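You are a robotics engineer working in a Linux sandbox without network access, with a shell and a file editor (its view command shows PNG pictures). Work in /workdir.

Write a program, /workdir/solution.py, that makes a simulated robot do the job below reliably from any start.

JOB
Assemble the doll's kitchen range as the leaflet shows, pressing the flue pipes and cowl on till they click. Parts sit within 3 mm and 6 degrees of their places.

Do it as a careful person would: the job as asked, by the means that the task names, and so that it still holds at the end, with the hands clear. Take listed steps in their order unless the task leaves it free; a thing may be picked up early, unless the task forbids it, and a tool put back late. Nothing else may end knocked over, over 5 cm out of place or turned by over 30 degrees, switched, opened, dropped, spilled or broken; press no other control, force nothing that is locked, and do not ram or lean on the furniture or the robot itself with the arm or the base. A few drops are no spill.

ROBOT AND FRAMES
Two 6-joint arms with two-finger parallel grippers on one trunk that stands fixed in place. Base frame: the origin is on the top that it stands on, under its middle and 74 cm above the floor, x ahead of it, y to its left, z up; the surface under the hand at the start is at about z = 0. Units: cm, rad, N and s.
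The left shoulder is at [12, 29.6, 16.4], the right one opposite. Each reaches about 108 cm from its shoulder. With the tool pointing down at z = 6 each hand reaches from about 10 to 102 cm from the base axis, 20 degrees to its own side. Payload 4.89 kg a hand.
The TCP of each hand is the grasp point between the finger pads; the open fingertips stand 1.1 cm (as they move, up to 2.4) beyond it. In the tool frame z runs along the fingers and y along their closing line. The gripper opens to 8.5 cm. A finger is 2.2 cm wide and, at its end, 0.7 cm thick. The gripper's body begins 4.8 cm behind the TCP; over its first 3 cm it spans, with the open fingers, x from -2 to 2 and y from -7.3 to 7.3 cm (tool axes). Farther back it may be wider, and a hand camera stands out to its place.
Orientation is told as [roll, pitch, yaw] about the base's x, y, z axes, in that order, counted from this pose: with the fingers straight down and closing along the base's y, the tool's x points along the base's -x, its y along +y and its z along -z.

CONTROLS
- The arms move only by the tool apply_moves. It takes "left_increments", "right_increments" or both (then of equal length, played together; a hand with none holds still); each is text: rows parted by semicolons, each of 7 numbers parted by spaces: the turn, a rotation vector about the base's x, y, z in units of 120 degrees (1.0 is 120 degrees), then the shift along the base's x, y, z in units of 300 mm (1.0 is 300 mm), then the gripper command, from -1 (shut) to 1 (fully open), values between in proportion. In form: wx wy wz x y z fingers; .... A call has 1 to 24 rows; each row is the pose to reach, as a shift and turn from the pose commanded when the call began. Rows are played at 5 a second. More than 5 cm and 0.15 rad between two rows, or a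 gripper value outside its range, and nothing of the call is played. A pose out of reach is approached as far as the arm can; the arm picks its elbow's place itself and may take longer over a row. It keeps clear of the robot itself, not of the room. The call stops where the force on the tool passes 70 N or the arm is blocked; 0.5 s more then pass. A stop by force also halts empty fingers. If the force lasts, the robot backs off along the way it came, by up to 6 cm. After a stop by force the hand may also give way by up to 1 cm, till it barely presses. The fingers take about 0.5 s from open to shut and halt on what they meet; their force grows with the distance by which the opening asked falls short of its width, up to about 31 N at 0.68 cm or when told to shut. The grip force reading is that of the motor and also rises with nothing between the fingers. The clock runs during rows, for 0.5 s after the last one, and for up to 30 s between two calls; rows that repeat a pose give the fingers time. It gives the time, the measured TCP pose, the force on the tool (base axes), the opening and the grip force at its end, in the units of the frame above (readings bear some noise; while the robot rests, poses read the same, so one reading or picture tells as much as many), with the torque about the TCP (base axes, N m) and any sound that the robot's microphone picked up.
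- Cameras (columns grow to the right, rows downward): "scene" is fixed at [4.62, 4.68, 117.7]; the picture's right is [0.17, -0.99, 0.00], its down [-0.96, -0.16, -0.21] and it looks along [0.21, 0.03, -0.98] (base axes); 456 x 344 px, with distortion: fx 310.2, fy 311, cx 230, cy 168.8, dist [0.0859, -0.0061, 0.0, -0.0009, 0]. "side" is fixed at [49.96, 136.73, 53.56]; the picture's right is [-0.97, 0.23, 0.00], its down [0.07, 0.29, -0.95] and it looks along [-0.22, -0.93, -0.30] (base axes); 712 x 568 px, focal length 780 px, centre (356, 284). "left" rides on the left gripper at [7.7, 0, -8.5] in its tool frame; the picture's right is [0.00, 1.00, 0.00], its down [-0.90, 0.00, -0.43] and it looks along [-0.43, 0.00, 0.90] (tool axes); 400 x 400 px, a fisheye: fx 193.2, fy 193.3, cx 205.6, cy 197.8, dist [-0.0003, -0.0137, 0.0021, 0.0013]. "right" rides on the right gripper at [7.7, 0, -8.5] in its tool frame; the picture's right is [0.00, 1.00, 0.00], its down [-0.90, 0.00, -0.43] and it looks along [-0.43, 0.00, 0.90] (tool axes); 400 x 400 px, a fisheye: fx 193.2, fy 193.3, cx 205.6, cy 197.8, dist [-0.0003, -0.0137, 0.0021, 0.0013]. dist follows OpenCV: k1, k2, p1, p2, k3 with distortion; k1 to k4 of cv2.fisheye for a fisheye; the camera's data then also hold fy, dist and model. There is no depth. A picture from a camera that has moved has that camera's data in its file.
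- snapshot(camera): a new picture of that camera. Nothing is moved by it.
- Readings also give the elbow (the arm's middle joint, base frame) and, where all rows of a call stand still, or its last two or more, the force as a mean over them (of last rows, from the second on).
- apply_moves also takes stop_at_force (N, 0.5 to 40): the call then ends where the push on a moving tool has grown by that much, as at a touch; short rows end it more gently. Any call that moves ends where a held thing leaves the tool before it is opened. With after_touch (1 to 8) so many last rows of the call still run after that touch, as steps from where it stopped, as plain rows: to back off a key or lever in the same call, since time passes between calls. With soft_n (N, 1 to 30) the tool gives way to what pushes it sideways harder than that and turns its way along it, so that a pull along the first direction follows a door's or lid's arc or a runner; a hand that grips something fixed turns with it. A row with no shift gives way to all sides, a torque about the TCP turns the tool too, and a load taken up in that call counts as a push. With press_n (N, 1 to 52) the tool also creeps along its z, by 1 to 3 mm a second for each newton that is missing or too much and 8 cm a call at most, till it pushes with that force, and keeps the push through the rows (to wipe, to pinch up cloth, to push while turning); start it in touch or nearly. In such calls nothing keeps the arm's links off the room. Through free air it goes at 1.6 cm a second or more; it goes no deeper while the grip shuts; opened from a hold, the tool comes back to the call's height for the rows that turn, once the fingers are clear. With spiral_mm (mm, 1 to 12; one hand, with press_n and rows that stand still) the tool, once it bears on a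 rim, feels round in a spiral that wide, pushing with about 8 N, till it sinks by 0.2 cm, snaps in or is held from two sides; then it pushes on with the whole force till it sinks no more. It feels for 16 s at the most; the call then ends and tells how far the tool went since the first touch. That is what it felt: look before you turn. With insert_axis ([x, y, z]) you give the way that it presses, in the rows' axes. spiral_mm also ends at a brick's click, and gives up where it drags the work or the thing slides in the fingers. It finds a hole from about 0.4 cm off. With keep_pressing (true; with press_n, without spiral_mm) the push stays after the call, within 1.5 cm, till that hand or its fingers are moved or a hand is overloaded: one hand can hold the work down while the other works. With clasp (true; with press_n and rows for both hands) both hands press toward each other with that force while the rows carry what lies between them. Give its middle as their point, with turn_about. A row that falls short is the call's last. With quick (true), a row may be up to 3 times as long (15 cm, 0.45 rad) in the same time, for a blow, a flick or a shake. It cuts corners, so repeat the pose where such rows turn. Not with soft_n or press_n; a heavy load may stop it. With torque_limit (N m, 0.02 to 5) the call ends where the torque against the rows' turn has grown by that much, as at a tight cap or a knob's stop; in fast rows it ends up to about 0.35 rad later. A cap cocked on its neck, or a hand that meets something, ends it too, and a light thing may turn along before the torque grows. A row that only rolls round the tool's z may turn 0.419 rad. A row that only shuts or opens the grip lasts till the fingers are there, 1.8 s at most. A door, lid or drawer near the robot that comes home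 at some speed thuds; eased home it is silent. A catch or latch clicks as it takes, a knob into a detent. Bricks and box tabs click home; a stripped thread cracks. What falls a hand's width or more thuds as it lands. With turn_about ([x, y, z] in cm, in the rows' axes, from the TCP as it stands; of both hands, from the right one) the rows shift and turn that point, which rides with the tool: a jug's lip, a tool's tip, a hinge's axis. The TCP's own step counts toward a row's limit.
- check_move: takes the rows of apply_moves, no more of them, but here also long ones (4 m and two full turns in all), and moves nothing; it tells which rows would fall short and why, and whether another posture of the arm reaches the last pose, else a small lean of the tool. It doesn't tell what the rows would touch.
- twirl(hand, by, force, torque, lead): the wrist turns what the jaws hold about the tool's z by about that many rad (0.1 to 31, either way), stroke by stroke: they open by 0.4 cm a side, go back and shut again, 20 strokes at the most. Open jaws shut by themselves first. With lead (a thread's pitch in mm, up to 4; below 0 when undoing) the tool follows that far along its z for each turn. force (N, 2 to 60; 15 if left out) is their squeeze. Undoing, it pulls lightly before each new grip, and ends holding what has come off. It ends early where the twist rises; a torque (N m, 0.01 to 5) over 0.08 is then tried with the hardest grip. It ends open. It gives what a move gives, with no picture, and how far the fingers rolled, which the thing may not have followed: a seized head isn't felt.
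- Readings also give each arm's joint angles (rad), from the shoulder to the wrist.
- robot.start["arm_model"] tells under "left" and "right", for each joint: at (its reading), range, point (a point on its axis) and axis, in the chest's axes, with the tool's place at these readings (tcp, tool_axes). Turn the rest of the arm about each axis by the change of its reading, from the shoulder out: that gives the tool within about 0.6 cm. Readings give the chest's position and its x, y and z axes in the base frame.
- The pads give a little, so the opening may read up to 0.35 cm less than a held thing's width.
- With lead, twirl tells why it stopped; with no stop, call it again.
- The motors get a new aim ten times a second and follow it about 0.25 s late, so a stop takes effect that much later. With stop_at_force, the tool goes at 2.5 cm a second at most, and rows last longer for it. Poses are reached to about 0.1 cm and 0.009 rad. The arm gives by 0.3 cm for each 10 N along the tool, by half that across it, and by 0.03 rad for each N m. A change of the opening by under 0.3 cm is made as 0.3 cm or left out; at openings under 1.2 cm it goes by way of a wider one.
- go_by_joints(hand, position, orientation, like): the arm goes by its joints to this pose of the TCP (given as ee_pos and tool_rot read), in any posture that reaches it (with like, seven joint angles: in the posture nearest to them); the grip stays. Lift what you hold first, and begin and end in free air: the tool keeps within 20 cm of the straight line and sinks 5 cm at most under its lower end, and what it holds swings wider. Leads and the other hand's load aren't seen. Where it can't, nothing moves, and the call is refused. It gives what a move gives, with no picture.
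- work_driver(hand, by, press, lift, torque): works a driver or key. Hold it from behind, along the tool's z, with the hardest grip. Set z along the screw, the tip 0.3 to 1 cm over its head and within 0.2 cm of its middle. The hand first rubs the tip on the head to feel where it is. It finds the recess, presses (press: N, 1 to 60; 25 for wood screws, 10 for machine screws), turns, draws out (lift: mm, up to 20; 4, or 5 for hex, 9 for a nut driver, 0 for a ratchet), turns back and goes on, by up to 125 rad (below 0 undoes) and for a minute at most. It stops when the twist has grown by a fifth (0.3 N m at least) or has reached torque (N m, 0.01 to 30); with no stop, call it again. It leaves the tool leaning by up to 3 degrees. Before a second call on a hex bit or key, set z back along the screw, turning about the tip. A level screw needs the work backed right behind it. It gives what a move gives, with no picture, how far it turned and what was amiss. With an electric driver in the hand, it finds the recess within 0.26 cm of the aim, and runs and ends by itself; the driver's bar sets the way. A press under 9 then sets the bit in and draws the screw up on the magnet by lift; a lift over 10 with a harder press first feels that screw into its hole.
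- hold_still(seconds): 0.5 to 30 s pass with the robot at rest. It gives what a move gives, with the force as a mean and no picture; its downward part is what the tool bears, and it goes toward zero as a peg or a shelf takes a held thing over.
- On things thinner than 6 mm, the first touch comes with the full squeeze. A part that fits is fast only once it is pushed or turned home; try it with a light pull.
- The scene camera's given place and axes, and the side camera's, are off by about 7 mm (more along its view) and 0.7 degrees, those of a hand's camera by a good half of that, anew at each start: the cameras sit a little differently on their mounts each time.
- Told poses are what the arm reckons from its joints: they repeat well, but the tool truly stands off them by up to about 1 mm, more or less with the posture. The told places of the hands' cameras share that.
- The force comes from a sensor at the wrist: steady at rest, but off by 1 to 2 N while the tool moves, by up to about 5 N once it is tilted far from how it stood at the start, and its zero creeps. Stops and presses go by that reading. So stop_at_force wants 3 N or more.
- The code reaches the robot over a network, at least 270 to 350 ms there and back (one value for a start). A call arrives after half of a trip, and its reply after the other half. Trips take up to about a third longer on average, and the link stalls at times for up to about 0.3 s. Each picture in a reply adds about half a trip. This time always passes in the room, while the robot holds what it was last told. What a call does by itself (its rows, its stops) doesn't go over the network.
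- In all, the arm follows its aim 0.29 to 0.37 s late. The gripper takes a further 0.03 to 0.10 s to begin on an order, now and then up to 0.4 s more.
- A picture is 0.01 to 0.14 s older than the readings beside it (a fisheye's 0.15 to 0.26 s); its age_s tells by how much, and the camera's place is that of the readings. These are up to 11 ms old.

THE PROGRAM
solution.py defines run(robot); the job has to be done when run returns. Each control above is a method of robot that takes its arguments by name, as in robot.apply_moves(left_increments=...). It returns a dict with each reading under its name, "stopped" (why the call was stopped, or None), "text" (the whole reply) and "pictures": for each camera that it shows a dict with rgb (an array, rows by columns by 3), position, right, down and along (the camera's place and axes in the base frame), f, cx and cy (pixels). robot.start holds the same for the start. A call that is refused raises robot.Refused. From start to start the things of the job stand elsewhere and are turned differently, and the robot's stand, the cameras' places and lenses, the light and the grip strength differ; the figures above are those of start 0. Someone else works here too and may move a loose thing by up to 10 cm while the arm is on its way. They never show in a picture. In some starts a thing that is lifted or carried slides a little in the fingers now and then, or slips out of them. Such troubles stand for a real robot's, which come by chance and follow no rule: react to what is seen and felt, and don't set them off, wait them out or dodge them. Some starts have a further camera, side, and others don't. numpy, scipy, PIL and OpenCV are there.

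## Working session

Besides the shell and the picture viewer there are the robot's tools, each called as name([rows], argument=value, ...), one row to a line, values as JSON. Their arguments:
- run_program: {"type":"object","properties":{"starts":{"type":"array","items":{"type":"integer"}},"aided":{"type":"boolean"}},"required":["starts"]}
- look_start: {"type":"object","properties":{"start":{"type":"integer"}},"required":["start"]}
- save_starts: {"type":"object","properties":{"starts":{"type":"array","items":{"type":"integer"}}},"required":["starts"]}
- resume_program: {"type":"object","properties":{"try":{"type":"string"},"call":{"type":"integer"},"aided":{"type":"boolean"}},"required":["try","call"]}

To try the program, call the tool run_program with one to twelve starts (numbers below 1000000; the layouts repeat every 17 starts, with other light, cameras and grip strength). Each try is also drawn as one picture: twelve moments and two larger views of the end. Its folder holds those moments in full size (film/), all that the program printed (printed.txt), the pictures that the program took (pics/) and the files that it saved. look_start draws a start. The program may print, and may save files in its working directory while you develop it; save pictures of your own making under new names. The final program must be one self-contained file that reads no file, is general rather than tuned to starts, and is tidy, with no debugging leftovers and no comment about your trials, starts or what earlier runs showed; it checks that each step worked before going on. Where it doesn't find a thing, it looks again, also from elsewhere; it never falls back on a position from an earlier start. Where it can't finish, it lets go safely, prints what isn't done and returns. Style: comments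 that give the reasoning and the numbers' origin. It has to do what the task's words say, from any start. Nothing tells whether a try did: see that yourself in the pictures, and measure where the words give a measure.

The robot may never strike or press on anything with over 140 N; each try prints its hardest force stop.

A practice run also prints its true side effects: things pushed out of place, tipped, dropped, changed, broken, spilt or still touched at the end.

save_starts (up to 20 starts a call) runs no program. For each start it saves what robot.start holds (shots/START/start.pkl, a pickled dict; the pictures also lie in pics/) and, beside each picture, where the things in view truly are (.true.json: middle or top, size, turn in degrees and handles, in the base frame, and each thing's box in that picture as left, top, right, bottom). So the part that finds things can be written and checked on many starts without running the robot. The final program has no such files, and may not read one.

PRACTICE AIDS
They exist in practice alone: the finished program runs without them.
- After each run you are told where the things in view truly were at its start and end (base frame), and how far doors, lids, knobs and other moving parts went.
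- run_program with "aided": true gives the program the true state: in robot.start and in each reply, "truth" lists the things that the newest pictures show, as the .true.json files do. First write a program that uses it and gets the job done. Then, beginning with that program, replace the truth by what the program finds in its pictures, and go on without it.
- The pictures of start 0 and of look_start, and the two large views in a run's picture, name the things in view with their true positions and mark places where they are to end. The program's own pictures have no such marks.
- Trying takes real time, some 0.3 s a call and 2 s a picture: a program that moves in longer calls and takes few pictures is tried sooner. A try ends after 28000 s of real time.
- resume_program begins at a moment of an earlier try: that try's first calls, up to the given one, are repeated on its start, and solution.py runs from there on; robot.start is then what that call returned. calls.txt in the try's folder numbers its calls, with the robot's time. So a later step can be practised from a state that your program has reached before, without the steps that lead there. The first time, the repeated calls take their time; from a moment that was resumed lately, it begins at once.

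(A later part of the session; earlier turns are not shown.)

run_program(starts=[117,118,119,120,121,122,123,124,125,126,127,128])

```text
start 117: the program ran to its end; ended at 1490 s after 847 calls; force stops 0; side effects: none; picture: runs/025_start117/film.png
truly, at the start (base frame, cm): fire grate middle [16.7, 25.0, 1.4], turned 123.0 degrees; glowing coal heap middle [14.0, 10.2, 0.9], turned -153.0 degrees; loaf tin middle [26.6, 26.8, 2.0], turned 150.0 degrees; ash pan middle [46.6, 3.7, 1.8], turned -175.0 degrees; fire door panel middle [43.5, 21.9, 1.3], turned -89.0 degrees; oven door panel middle [37.0, 22.0, 3.7], turned -90.0 degrees; hob plate middle [35.9, -7.5, 1.9], turned -88.0 degrees; hotplate cover middle [10.0, -0.4, 1.1], turned -120.0 degrees; stew pot middle [10.2, -7.3, 1.3], turned -87.0 degrees; stew pot lid middle [19.6, -40.5, 1.9], turned -12.0 degrees; tiny kettle middle [41.6, -25.4, 3.0], turned -104.0 degrees; long flue pipe middle [32.7, 4.4, 1.7], turned 109.0 degrees; brass flue pipe middle [30.6, -39.5, 1.7], turned 125.0 degrees; flue cowl middle [43.6, -12.7, 2.0], turned 43.0 degrees; range leaflet middle [59.9, 2.4, 13.3], turned -90.0 degrees; beige project board middle [33.5, -3.0, 1.1], turned -90.0 degrees
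truly, at the end (base frame, cm): fire grate middle [25.5, 0.7, 6.2], turned 0.0 degrees; glowing coal heap middle [25.4, 0.7, 6.7], turned 127.0 degrees; loaf tin middle [25.3, -5.3, 4.8], turned 90.0 degrees; ash pan middle [24.2, 0.8, 4.6], turned -90.0 degrees; fire door panel middle [22.4, 0.7, 7.4], turned -90.0 degrees; oven door panel middle [22.4, -5.3, 6.5], turned -90.0 degrees; hob plate middle [25.2, -2.9, 9.8], turned -90.0 degrees; hotplate cover middle [24.5, 1.2, 10.6], turned -89.0 degrees; stew pot middle [24.6, -3.0, 10.8], turned 93.0 degrees; stew pot lid middle [24.6, -3.0, 12.5], turned -176.0 degrees; tiny kettle middle [24.6, -7.5, 11.6], turned -90.0 degrees; long flue pipe middle [27.1, -2.9, 13.0], turned 20.0 degrees; brass flue pipe middle [27.1, -2.9, 17.0], turned -175.0 degrees; flue cowl middle [27.1, -2.9, 19.0], turned 52.0 degrees
Looking for the brass pipe again, since stopped in row 6 (right hand): the held thing left the tool; the commanded pose is now the measured one.
The range is assembled.

start 118: the program ran to its end; ended at 1918 s after 1045 calls; force stops 0; side effects: none; picture: runs/025_start118/film.png
truly, at the start (base frame, cm): fire grate middle [8.3, 6.0, 0.7], turned 51.0 degrees; glowing coal heap middle [5.0, 23.8, 0.9], turned -21.0 degrees; loaf tin middle [10.1, 27.3, 1.1], turned -89.0 degrees; ash pan middle [30.1, 22.0, 1.8], turned -90.0 degrees; fire door panel middle [38.1, 38.3, 1.3], turned -23.0 degrees; oven door panel middle [37.0, 32.0, 3.7], turned -90.0 degrees; hob plate middle [39.1, 19.5, 1.9], turned -90.0 degrees; hotplate cover middle [19.8, -33.0, 1.5], turned 147.0 degrees; stew pot middle [16.1, -21.7, 1.6], turned -61.0 degrees; stew pot lid middle [26.3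, -28.9, 1.9], turned 26.0 degrees; tiny kettle middle [43.4, -2.0, 3.0], turned 41.0 degrees; long flue pipe middle [26.9, -6.7, 1.7], turned -107.0 degrees; brass flue pipe middle [41.5, -18.1, 1.7], turned 130.0 degrees; flue cowl middle [39.5, 5.7, 2.0], turned 70.0 degrees; range leaflet middle [60.7, 4.9, 13.3], turned -88.0 degrees; beige project board middle [33.5, 7.0, 1.1], turned -90.0 degrees
truly, at the end (base frame, cm): fire grate middle [25.4, 10.7, 6.2], turned -90.0 degrees; glowing coal heap middle [25.4, 10.7, 6.7], turned -81.0 degrees; loaf tin middle [25.4, 4.6, 4.8], turned -90.0 degrees; ash pan middle [24.2, 10.7, 4.6], turned -90.0 degrees; fire door panel middle [22.4, 10.7, 7.4], turned -90.0 degrees; oven door panel middle [22.4, 4.6, 6.5], turned -90.0 degrees; hob plate middle [25.1, 7.0, 9.8], turned -90.0 degrees; hotplate cover middle [19.8, -33.1, 1.5], turned 147.0 degrees; stew pot middle [24.4, 7.1, 10.8], turned 90.0 degrees; stew pot lid middle [26.3, -28.9, 1.9], turned 26.0 degrees; tiny kettle middle [43.4, -2.0, 3.0], turned 41.0 degrees; long flue pipe middle [27.0, 7.0, 13.0], turned -23.0 degrees; brass flue pipe middle [27.0, 7.0, 17.0], turned 11.0 degrees; flue cowl middle [27.0, 7.0, 19.0], turned 70.0 degrees
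Looking for the fire door again, since stopped in row 15 (left hand): the held thing left the tool; the commanded pose is now the measured one.
Looking for the long pipe again, since stopped in row 5 (right hand): the held thing left the tool; the commanded pose is now the measured one.
Looking for the cover again, since the cover can't be taken.
Looking for the cover again, since the cover can't be taken.
Looking for the cover again, since the cover can't be taken.
Stopped, since the cover can't be taken. Not done: cover, kettle, lid

start 119: the program ran to its end; ended at 3000 s after 1813 calls; force stops 0; side effects: none; picture: runs/025_start119/film.png
truly, at the start (base frame, cm): fire grate middle [18.4, 20.5, 1.6], turned 178.0 degrees; glowing coal heap middle [22.4, 37.9, 1.8], turned -165.0 degrees; loaf tin middle [2.7, 26.9, 1.1], turned 163.0 degrees; ash pan middle [28.0, 25.8, 1.8], turned 50.0 degrees; fire door panel middle [38.4, 39.8, 1.3], turned -114.0 degrees; oven door panel middle [37.0, 32.0, 3.7], turned -90.0 degrees; hob plate middle [39.1, 19.5, 1.9], turned -90.0 degrees; hotplate cover middle [10.4, -16.1, 1.1], turned 139.0 degrees; stew pot middle [23.2, -30.3, 2.2], turned 165.0 degrees; stew pot lid middle [9.9, 10.8, 1.0], turned -76.0 degrees; tiny kettle middle [43.6, 5.9, 3.0], turned -128.0 degrees; long flue pipe middle [38.9, -2.9, 1.7], turned -162.0 degrees; brass flue pipe middle [34.6, -16.3, 1.7], turned -116.0 degrees; flue cowl middle [41.4, -13.8, 2.0], turned -12.0 degrees; range leaflet middle [61.4, 2.4, 13.3], turned -90.0 degrees; beige project board middle [33.5, 7.0, 1.1], turned -90.0 degrees
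truly, at the end (base frame, cm): fire grate middle [25.8, 10.7, 6.2], turned 0.0 degrees; glowing coal heap middle [25.8, 10.7, 6.7], turned -124.0 degrees; ash pan middle [24.4, 10.6, 4.6], turned -90.0 degrees; fire door panel middle [22.6, 10.7, 7.4], turned -90.0 degrees; oven door panel middle [22.6, 4.7, 6.5], turned -90.0 degrees; hob plate middle [25.4, 7.0, 9.8], turned -90.0 degrees; hotplate cover middle [24.7, 11.1, 10.6], turned 154.0 degrees; stew pot middle [24.8, 6.9, 10.8], turned 89.0 degrees; stew pot lid middle [24.8, 6.9, 12.5], turned 133.0 degrees; tiny kettle middle [24.8, 2.5, 11.6], turned -90.0 degrees; long flue pipe middle [27.3, 7.0, 13.0], turned -68.0 degrees; brass flue pipe middle [27.3, 7.0, 17.0], turned -22.0 degrees; flue cowl middle [27.3, 7.0, 19.0], turned -13.0 degrees
Looking for the coal again, since stopped in row 7 (right hand): the held thing left the tool; the commanded pose is now the measured one.
Looking for the oven door again, since the oven door did not go in.
Looking for the oven door again, since the oven door did not go in.
Looking for the oven door again, since the oven door did not go in.
Looking for the oven door again, since the oven door did not go in.
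Looking for the oven door again, since the oven door did not go in.
Looking for the pot again, since stopped in row 5 (right hand): the held thing left the tool; the commanded pose is now the measured one.
Looking for the pot again, since stopped in row 9 (right hand): the held thing left the tool; the commanded pose is now the measured one.
Looking for the pot again, since the pot did not go in.
The range is assembled.

start 120: the program ran to its end; ended at 1460 s after 824 calls; force stops 0; side effects: none; picture: runs/025_start120/film.png
truly, at the start (base frame, cm): fire grate middle [17.6, 17.1, 1.6], turned -61.0 degrees; glowing coal heap middle [18.5, 31.2, 1.8], turned -117.0 degrees; loaf tin middle [24.5, 19.7, 2.0], turned -163.0 degrees; ash pan middle [37.0, 0.8, 1.8], turned -28.0 degrees; fire door panel middle [44.5, 23.3, 1.3], turned 32.0 degrees; oven door panel middle [37.0, 27.0, 3.7], turned -90.0 degrees; hob plate middle [39.1, 14.5, 1.9], turned -90.0 degrees; hotplate cover middle [8.9, 8.5, 1.1], turned 109.0 degrees; stew pot middle [24.2, -24.1, 2.2], turned -55.0 degrees; stew pot lid middle [16.1, -30.9, 1.2], turned 63.0 degrees; tiny kettle middle [27.6, -18.5, 3.0], turned 19.0 degrees; long flue pipe middle [44.0, -8.9, 1.7], turned -144.0 degrees; brass flue pipe middle [33.4, -22.6, 1.7], turned 138.0 degrees; flue cowl middle [43.5, -2.9, 2.0], turned 80.0 degrees; range leaflet middle [61.5, 6.0, 13.3], turned -90.0 degrees; beige project board middle [33.5, 2.0, 1.1], turned -90.0 degrees
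truly, at the end (base frame, cm): fire grate middle [25.5, 5.7, 6.2], turned 91.0 degrees; glowing coal heap middle [25.5, 5.7, 6.7], turned 147.0 degrees; loaf tin middle [25.5, -0.2, 4.8], turned 90.0 degrees; ash pan middle [24.2, 5.7, 4.6], turned -90.0 degrees; fire door panel middle [22.4, 5.7, 7.4], turned -90.0 degrees; oven door panel middle [22.4, -0.4, 6.5], turned -90.0 degrees; hob plate middle [25.1, 2.0, 9.8], turned -90.0 degrees; hotplate cover middle [24.5, 6.2, 10.6], turned 169.0 degrees; stew pot middle [24.5, 2.1, 10.8], turned 87.0 degrees; stew pot lid middle [24.6, 2.2, 12.5], turned -163.0 degrees; tiny kettle middle [24.5, -2.5, 11.6], turned -88.0 degrees; long flue pipe middle [27.0, 2.0, 13.0], turned 104.0 degrees; brass flue pipe middle [27.0, 2.0, 17.0], turned 59.0 degrees; flue cowl middle [27.0, 2.0, 19.0], turned 95.0 degrees
The range is assembled.

start 121: the program ran to its end; ended at 1593 s after 875 calls; force stops 0; side effects: none; picture: runs/025_start121/film.png
truly, at the start (base frame, cm): fire grate middle [3.8, 16.7, 0.7], turned 1.0 degrees; loaf tin middle [25.6, 43.1, 2.0], turned 144.0 degrees; ash pan middle [33.4, -7.0, 1.8], turned 134.0 degrees; fire door panel middle [41.3, 35.0, 1.3], turned -123.0 degrees; oven door panel middle [37.0, 32.0, 3.7], turned -90.0 degrees; hob plate middle [39.2, 5.5, 1.9], turned -98.0 degrees; hotplate cover middle [11.0, -3.6, 1.1], turned -121.0 degrees; stew pot middle [4.4, -26.6, 1.3], turned 98.0 degrees; stew pot lid middle [25.6, -6.1, 1.9], turned 165.0 degrees; tiny kettle middle [46.4, -14.3, 3.0], turned 171.0 degrees; long flue pipe middle [45.8, -3.9, 1.7], turned -123.0 degrees; brass flue pipe middle [36.5, -23.5, 1.7], turned 126.0 degrees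; flue cowl middle [39.2, -13.6, 2.0], turned -95.0 degrees; range leaflet middle [60.5, 9.8, 13.3], turned -92.0 degrees; beige project board middle [33.5, 7.0, 1.1], turned -90.0 degrees; range body middle [24.3, 7.0, 5.1], turned -90.0 degrees
truly, at the end (base frame, cm): fire grate middle [25.4, 10.7, 6.2], turned 90.0 degrees; glowing coal heap middle [25.4, 10.7, 6.7], turned -124.0 degrees; loaf tin middle [25.3, 4.5, 4.8], turned 90.0 degrees; ash pan middle [24.2, 10.7, 4.6], turned -90.0 degrees; fire door panel middle [22.4, 10.7, 7.4], turned -90.0 degrees; oven door panel middle [22.3, 4.6, 6.5], turned -90.0 degrees; hob plate middle [25.1, 7.1, 9.8], turned -90.0 degrees; hotplate cover middle [24.4, 11.2, 10.6], turned 44.0 degrees; stew pot middle [24.4, 7.2, 10.8], turned 91.0 degrees; stew pot lid middle [24.3, 7.2, 12.5], turned -135.0 degrees; tiny kettle middle [24.4, 2.7, 11.6], turned -89.0 degrees; long flue pipe middle [27.0, 7.1, 13.0], turned -101.0 degrees; brass flue pipe middle [27.0, 7.1, 17.0], turned -112.0 degrees; flue cowl middle [27.0, 7.1, 19.0], turned -65.0 degrees
The range is assembled.

start 122: the program ran to its end; ended at 1566 s after 884 calls; force stops 0; side effects: none; picture: runs/025_start122/film.png
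truly, at the start (base frame, cm): fire grate middle [12.0, 24.6, 0.7], turned 39.0 degrees; glowing coal heap middle [21.7, 47.9, 0.9], turned -129.0 degrees; loaf tin middle [9.4, 16.9, 1.1], turned 34.0 degrees; ash pan middle [37.8, -5.3, 1.8], turned 46.0 degrees; fire door panel middle [41.3, 33.0, 1.3], turned -165.0 degrees; oven door panel middle [37.0, 32.0, 3.7], turned -90.0 degrees; hob plate middle [38.9, 13.8, 1.9], turned -15.0 degrees; hotplate cover middle [18.5, -23.6, 2.0], turned 37.0 degrees; stew pot middle [19.6, -33.0, 1.7], turned -56.0 degrees; stew pot lid middle [25.8, -16.5, 1.9], turned 35.0 degrees; tiny kettle middle [44.8, 3.7, 3.0], turned -111.0 degrees; long flue pipe middle [43.7, -14.5, 1.7], turned 84.0 degrees; brass flue pipe middle [39.2, -21.1, 1.7], turned 153.0 degrees; flue cowl middle [45.6, -2.1, 2.0], turned 99.0 degrees; range leaflet middle [61.0, 8.4, 13.3], turned -92.0 degrees
truly, at the end (base frame, cm): fire grate middle [25.5, 10.7, 6.2], turned -90.0 degrees; glowing coal heap middle [25.4, 10.7, 6.7], turned 41.0 degrees; loaf tin middle [25.3, 4.7, 4.8], turned -90.0 degrees; ash pan middle [24.2, 10.7, 4.6], turned -90.0 degrees; fire door panel middle [22.4, 10.7, 7.4], turned -90.0 degrees; oven door panel middle [22.4, 4.6, 6.5], turned -90.0 degrees; hob plate middle [25.2, 7.0, 9.8], turned -90.0 degrees; hotplate cover middle [24.4, 11.1, 10.6], turned 64.0 degrees; stew pot middle [24.5, 7.1, 10.8], turned -89.0 degrees; stew pot lid middle [24.5, 7.1, 12.5], turned 109.0 degrees; tiny kettle middle [24.5, 2.6, 11.6], turned -90.0 degrees; long flue pipe middle [27.1, 7.0, 13.0], turned -112.0 degrees; brass flue pipe middle [27.1, 7.0, 17.0], turned -148.0 degrees; flue cowl middle [27.1, 7.0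, 19.0], turned 114.0 degrees
Looking for the coal again, since stopped in row 9 (left hand): the held thing left the tool; the commanded pose is now the measured one.
Looking for the brass pipe again, since stopped in row 8 (right hand): the held thing left the tool; the commanded pose is now the measured one.
The range is assembled.

start 123: the program ran to its end; ended at 1704 s after 953 calls; force stops 0; side effects: none; picture: runs/025_start123/film.png
truly, at the start (base frame, cm): fire grate middle [12.8, 8.5, 0.7], turned 136.0 degrees; glowing coal heap middle [7.3, 24.0, 0.9], turned -34.0 degrees; loaf tin middle [18.8, 43.9, 2.0], turned 61.0 degrees; ash pan middle [37.2, -5.2, 1.8], turned -101.0 degrees; fire door panel middle [42.0, 36.7, 1.3], turned -18.0 degrees; oven door panel middle [37.0, 32.0, 3.7], turned -90.0 degrees; hob plate middle [45.6, 10.4, 1.9], turned 92.0 degrees; hotplate cover middle [21.6, -33.1, 1.5], turned -21.0 degrees; stew pot middle [22.5, -6.1, 2.2], turned 8.0 degrees; stew pot lid middle [4.7, -21.1, 1.0], turned -165.0 degrees; tiny kettle middle [47.0, -6.9, 3.0], turned 84.0 degrees; long flue pipe middle [39.1, 7.0, 1.7], turned 160.0 degrees; brass flue pipe middle [39.4, -20.7, 1.7], turned -116.0 degrees; flue cowl middle [28.7, -14.3, 2.0], turned 175.0 degrees; range leaflet middle [60.7, 6.9, 13.3], turned -91.0 degrees; beige project board middle [33.5, 7.0, 1.1], turned -90.0 degrees
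truly, at the end (base frame, cm): fire grate middle [25.5, 10.7, 6.2], turned -90.0 degrees; glowing coal heap middle [25.5, 10.7, 6.7], turned -19.0 degrees; ash pan middle [24.2, 10.7, 4.6], turned -90.0 degrees; fire door panel middle [22.4, 10.7, 7.4], turned -90.0 degrees; oven door panel middle [22.3, 4.6, 6.5], turned -90.0 degrees; hob plate middle [25.2, 7.1, 9.8], turned -90.0 degrees; hotplate cover middle [24.5, 11.2, 10.6], turned -37.0 degrees; stew pot middle [24.5, 7.2, 10.8], turned -90.0 degrees; stew pot lid middle [24.5, 7.2, 12.5], turned -76.0 degrees; tiny kettle middle [24.5, 2.7, 11.6], turned -89.0 degrees; long flue pipe middle [27.1, 7.1, 13.0], turned 67.0 degrees; brass flue pipe middle [27.1, 7.1, 17.0], turned -113.0 degrees; flue cowl middle [27.1, 7.1, 19.0], turned -108.0 degrees
The range is assembled.

start 124: the program ran to its end; ended at 1801 s after 998 calls; force stops 0; side effects: none; picture: runs/025_start124/film.png
truly, at the start (base frame, cm): fire grate middle [9.6, 8.1, 0.7], turned -73.0 degrees; glowing coal heap middle [27.3, 29.9, 1.8], turned 82.0 degrees; loaf tin middle [20.6, 31.9, 2.0], turned -25.0 degrees; ash pan middle [39.3, -5.2, 1.8], turned -55.0 degrees; fire door panel middle [31.2, 26.2, 1.3], turned -158.0 degrees; oven door panel middle [37.0, 22.0, 3.7], turned -90.0 degrees; hob plate middle [43.6, 12.8, 1.9], turned 97.0 degrees; hotplate cover middle [11.2, -13.5, 1.1], turned -179.0 degrees; stew pot middle [24.2, -27.2, 2.2], turned 149.0 degrees; stew pot lid middle [5.4, -9.7, 1.0], turned 0.0 degrees; tiny kettle middle [32.8, -13.7, 3.0], turned 94.0 degrees; long flue pipe middle [41.4, -23.5, 1.7], turned 130.0 degrees; brass flue pipe middle [42.0, -27.1, 1.7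], turned -167.0 degrees; flue cowl middle [46.1, -7.7, 2.0], turned 135.0 degrees; range leaflet middle [60.2, 1.8, 13.3], turned -89.0 degrees; beige project board middle [33.5, -3.0, 1.1], turned -90.0 degrees
truly, at the end (base frame, cm): fire grate middle [25.5, 0.6, 6.2], turned 90.0 degrees; glowing coal heap middle [25.5, 0.6, 6.7], turned 11.0 degrees; loaf tin middle [25.3, -5.3, 4.8], turned 90.0 degrees; ash pan middle [24.2, 0.6, 4.6], turned -90.0 degrees; fire door panel middle [22.3, 0.6, 7.4], turned -90.0 degrees; oven door panel middle [22.3, -5.4, 6.5], turned -90.0 degrees; hob plate middle [25.1, -3.0, 9.8], turned -90.0 degrees; hotplate cover middle [24.4, 1.1, 10.6], turned 122.0 degrees; stew pot middle [24.4, -3.0, 10.8], turned -91.0 degrees; stew pot lid middle [24.4, -3.0, 12.5], turned -75.0 degrees; tiny kettle middle [24.4, -7.5, 11.6], turned -90.0 degrees; long flue pipe middle [27.0, -3.0, 13.0], turned -51.0 degrees; brass flue pipe middle [27.0, -3.0, 17.0], turned 22.0 degrees; flue cowl middle [27.0, -3.0, 19.0], turned 146.0 degrees
Looking for the hob again, since stopped in row 7 (right hand): the held thing left the tool; the commanded pose is now the measured one.
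Looking for the hob again, since the hob is no longer there.
The range is assembled.

start 125: the program ran to its end; ended at 1583 s after 895 calls; force stops 0; side effects: none; picture: runs/025_start125/film.png
truly, at the start (base frame, cm): fire grate middle [22.6, 41.5, 1.6], turned -24.0 degrees; glowing coal heap middle [24.8, 34.4, 1.8], turned -156.0 degrees; loaf tin middle [1.9, 29.9, 1.1], turned -71.0 degrees; ash pan middle [33.0, 6.7, 1.8], turned 173.0 degrees; fire door panel middle [44.4, 31.8, 1.3], turned -80.0 degrees; oven door panel middle [37.0, 32.0, 3.7], turned -90.0 degrees; hob plate middle [44.0, 17.5, 1.9], turned -99.0 degrees; hotplate cover middle [3.1, -14.3, 1.1], turned -128.0 degrees; stew pot middle [18.3, -16.5, 2.2], turned -34.0 degrees; stew pot lid middle [16.6, -6.1, 1.5], turned -85.0 degrees; tiny kettle middle [45.7, -12.9, 3.0], turned -29.0 degrees; long flue pipe middle [27.8, -8.3, 1.7], turned -162.0 degrees; brass flue pipe middle [35.7, -20.6, 1.7], turned -124.0 degrees; flue cowl middle [43.5, -4.8, 2.0], turned -13.0 degrees; range leaflet middle [60.4, 5.9, 13.3], turned -90.0 degrees; beige project board middle [33.5, 7.0, 1.1], turned -90.0 degrees
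truly, at the end (base frame, cm): fire grate middle [25.4, 10.7, 6.2], turned 90.0 degrees; glowing coal heap middle [25.3, 10.7, 6.7], turned 170.0 degrees; loaf tin middle [25.3, 4.7, 4.8], turned 90.0 degrees; ash pan middle [24.1, 10.7, 4.6], turned -90.0 degrees; fire door panel middle [22.3, 10.7, 7.4], turned -90.0 degrees; oven door panel middle [22.3, 4.6, 6.5], turned -90.0 degrees; hob plate middle [25.1, 7.1, 9.8], turned -90.0 degrees; hotplate cover middle [24.4, 11.2, 10.6], turned -128.0 degrees; stew pot middle [24.5, 7.1, 10.8], turned 91.0 degrees; stew pot lid middle [24.5, 7.2, 12.5], turned 143.0 degrees; tiny kettle middle [24.4, 2.7, 11.6], turned -91.0 degrees; long flue pipe middle [27.0, 7.1, 13.0], turned -150.0 degrees; brass flue pipe middle [27.0, 7.1, 17.0], turned 22.0 degrees; flue cowl middle [27.0, 7.1, 19.0], turned 1.0 degrees
Looking for the ash pan again, since the fingers met something on their way to the ash pan.
The range is assembled.

start 126: the program ran to its end; ended at 1712 s after 949 calls; force stops 0; side effects: none; picture: runs/025_start126/film.png
truly, at the start (base frame, cm): fire grate middle [16.0, 31.5, 1.2], turned -32.0 degrees; glowing coal heap middle [24.1, 9.9, 1.8], turned 85.0 degrees; loaf tin middle [14.5, 11.7, 1.2], turned -68.0 degrees; ash pan middle [36.4, 4.2, 1.8], turned 112.0 degrees; fire door panel middle [36.0, 30.0, 1.3], turned 50.0 degrees; oven door panel middle [37.0, 22.0, 3.7], turned -90.0 degrees; hob plate middle [41.3, -6.7, 1.9], turned 31.0 degrees; hotplate cover middle [8.4, 0.6, 1.1], turned 120.0 degrees; stew pot middle [24.6, -15.6, 2.2], turned -24.0 degrees; stew pot lid middle [19.2, -32.1, 1.9], turned 47.0 degrees; tiny kettle middle [36.6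, -16.4, 3.0], turned -101.0 degrees; long flue pipe middle [33.1, -24.1, 1.7], turned 134.0 degrees; brass flue pipe middle [36.6, -36.2, 1.7], turned 161.0 degrees; flue cowl middle [43.2, -15.9, 2.0], turned -173.0 degrees; range leaflet middle [60.2, -3.0, 13.3], turned -90.0 degrees; beige project board middle [33.5, -3.0, 1.1], turned -90.0 degrees
truly, at the end (base frame, cm): glowing coal heap middle [25.3, 0.8, 6.7], turned -10.0 degrees; loaf tin middle [25.5, -5.3, 4.8], turned 89.0 degrees; ash pan middle [24.2, 0.7, 4.6], turned -90.0 degrees; fire door panel middle [22.4, 0.8, 7.4], turned -90.0 degrees; oven door panel middle [22.4, -5.4, 6.5], turned -91.0 degrees; hob plate middle [25.1, -2.9, 9.8], turned -90.0 degrees; hotplate cover middle [24.4, 1.2, 10.6], turned -180.0 degrees; stew pot middle [24.4, -2.8, 10.8], turned -90.0 degrees; stew pot lid middle [24.4, -2.9, 12.5], turned -118.0 degrees; tiny kettle middle [24.3, -7.3, 11.6], turned -88.0 degrees; long flue pipe middle [27.0, -2.9, 13.0], turned 100.0 degrees; brass flue pipe middle [27.0, -2.9, 17.0], turned -68.0 degrees; flue cowl middle [27.0, -2.9, 19.0], turned -173.0 degrees
The range is assembled.

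start 127: the program ran to its end; ended at 123 s after 84 calls; force stops 0; side effects: none; picture: runs/025_start127/film.png
truly, at the start (base frame, cm): fire grate middle [16.2, 20.1, 1.3], turned 128.0 degrees; glowing coal heap middle [18.1, 25.9, 1.8], turned 179.0 degrees; loaf tin middle [27.2, 22.6, 2.0], turned -55.0 degrees; ash pan middle [28.5, 4.1, 1.8], turned 115.0 degrees; fire door panel middle [32.6, 15.7, 1.3], turned 121.0 degrees; oven door panel middle [37.0, 12.0, 3.7], turned -90.0 degrees; hob plate middle [40.2, -6.7, 1.9], turned 93.0 degrees; hotplate cover middle [7.0, -13.2, 1.1], turned 131.0 degrees; stew pot middle [20.0, -31.9, 2.2], turned -46.0 degrees; stew pot lid middle [13.0, -19.3, 1.0], turned -15.0 degrees; tiny kettle middle [29.6, -32.7, 3.0], turned 8.0 degrees; long flue pipe middle [38.0, -26.8, 1.7], turned 132.0 degrees; brass flue pipe middle [38.2, -47.5, 1.7], turned 114.0 degrees; flue cowl middle [46.4, -17.5, 2.0], turned 113.0 degrees; range leaflet middle [60.4, -16.8, 13.3], turned -92.0 degrees; beige project board middle [33.5, -13.0, 1.1], turned -90.0 degrees
truly, at the end (base frame, cm): fire grate middle [16.2, 20.1, 1.3], turned 128.0 degrees; glowing coal heap middle [18.1, 25.9, 1.8], turned 179.0 degrees; loaf tin middle [27.2, 22.6, 2.0], turned -55.0 degrees; ash pan middle [28.5, 4.1, 1.8], turned 115.0 degrees; fire door panel middle [32.6, 15.7, 1.3], turned 121.0 degrees; oven door panel middle [37.0, 12.0, 3.7], turned -90.0 degrees; hob plate middle [40.2, -6.7, 1.9], turned 93.0 degrees; hotplate cover middle [7.0, -13.2, 1.1], turned 131.0 degrees; stew pot middle [20.0, -31.9, 2.2], turned -46.0 degrees; stew pot lid middle [13.0, -19.3, 1.0], turned -15.0 degrees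; tiny kettle middle [29.6, -32.7, 3.0], turned 8.0 degrees; long flue pipe middle [38.0, -26.8, 1.7], turned 132.0 degrees; brass flue pipe middle [38.2, -47.5, 1.7], turned 114.0 degrees; flue cowl middle [46.4, -17.5, 2.0], turned 113.0 degrees; range leaflet middle [60.4, -16.8, 13.3], turned -92.0 degrees
Stopped, since the range's edges were not made out. Not done: grate, loaf tin, coal, ash pan, oven door, fire door, hob, long pipe, brass pipe, cowl, pot, cover, kettle, lid

start 128: the program ran to its end; ended at 2166 s after 1175 calls; force stops 0; side effects: none; picture: runs/025_start128/film.png
truly, at the start (base frame, cm): fire grate middle [20.1, 37.2, 1.3], turned 139.0 degrees; glowing coal heap middle [16.3, 11.1, 1.3], turned 99.0 degrees; loaf tin middle [8.8, -0.1, 1.1], turned -140.0 degrees; ash pan middle [34.0, 13.6, 1.8], turned -52.0 degrees; fire door panel middle [27.0, 26.5, 1.3], turned -108.0 degrees; oven door panel middle [37.0, 22.0, 3.7], turned -90.0 degrees; hob plate middle [40.8, 1.6, 1.9], turned 4.0 degrees; hotplate cover middle [21.8, -23.5, 2.0], turned -70.0 degrees; stew pot middle [13.5, -18.3, 1.3], turned 127.0 degrees; stew pot lid middle [14.6, -28.4, 1.0], turned 106.0 degrees; tiny kettle middle [40.1, -21.2, 3.0], turned -149.0 degrees; long flue pipe middle [46.7, -10.8, 1.7], turned 90.0 degrees; brass flue pipe middle [28.7, -28.6, 1.7], turned -140.0 degrees; flue cowl middle [46.9, -6.8, 2.0], turned -23.0 degrees; range leaflet middle [60.4, -4.3, 13.3], turned -91.0 degrees; beige project board middle [33.5, -3.0, 1.1], turned -90.0 degrees
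truly, at the end (base frame, cm): fire grate middle [25.5, 0.7, 6.2], turned 0.0 degrees; glowing coal heap middle [25.4, 0.7, 6.7], turned -13.0 degrees; loaf tin middle [25.4, -5.3, 4.8], turned 91.0 degrees; ash pan middle [24.2, 0.7, 4.6], turned -90.0 degrees; fire door panel middle [22.4, 0.7, 7.4], turned -90.0 degrees; oven door panel middle [22.4, -5.4, 6.5], turned -90.0 degrees; hob plate middle [25.1, -2.9, 9.8], turned -90.0 degrees; hotplate cover middle [24.4, 1.2, 10.6], turned -39.0 degrees; stew pot middle [24.5, -2.9, 10.8], turned -90.0 degrees; stew pot lid middle [24.4, -2.8, 12.5], turned -119.0 degrees; tiny kettle middle [24.5, -7.4, 11.6], turned -88.0 degrees; long flue pipe middle [27.0, -2.9, 13.0], turned -113.0 degrees; brass flue pipe middle [27.0, -2.9, 17.0], turned 28.0 degrees; flue cowl middle [27.0, -2.9, 19.0], turned -8.0 degrees
Looking for the loaf tin again, since stopped in row 6 (right hand): the held thing left the tool; the commanded pose is now the measured one.
Looking for the ash pan again, since stopped in row 7 (right hand): the held thing left the tool; the commanded pose is now the measured one.
Looking for the fire door again, since stopped in row 15 (right hand): the held thing left the tool; the commanded pose is now the measured one.
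The range is assembled.
```

```bash
cd /workdir && ls runs/025_start127/pics | grep png | tr '\n' ' '; cat > /tmp/s.py <<'EOF'
import cv2,glob,numpy as np
fs=sorted(f for f in glob.glob('/workdir/runs/025_start127/pics/*.png') if '/000_' not in f)
ims=[cv2.resize(cv2.imread(f),(240,240),interpolation=cv2.INTER_AREA) for f in fs]
for im,f in zip(ims,fs): cv2.putText(im,f.split('/')[-1][:-4],(3,14),0,.45,(0,255,0),1)
while len(ims)%6: ims.append(ims[0]*0)
cv2.imwrite('/tmp/a.png',np.vstack([np.hstack(ims[i:i+6]) for i in range(0,len(ims),6)]))
EOF
python3 /tmp/s.py; cat runs/025_start127/pics/$(ls runs/025_start127/pics | grep json | tail -1)
```

```text
000_left.png 000_right.png 000_scene.png 000_side.png 009_left.png 012_left.png 016_left.png 019_left.png 023_left.png 026_left.png 030_left.png 034_left.png 038_left.png 041_left.png 045_left.png 048_left.png 055_left.png 058_left.png 062_left.png 065_left.png 069_left.png 072_left.png 076_left.png 080_left.png 084_left.png 087_left.png 091_left.png 094_left.png {"position": [27.37, -22.91, 20.73], "right": [0.4997, 0.6773, 0.54], "down": [0.7822, -0.6206, 0.0545], "along": [0.3721, 0.3952, -0.84], "f": 193.2, "cx": 205.6, "cy": 197.8, "fy": 193.3, "dist": [-0.0003, -0.0137, 0.0021, 0.0013], "model": "fisheye", "age_s": 0.194}
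```

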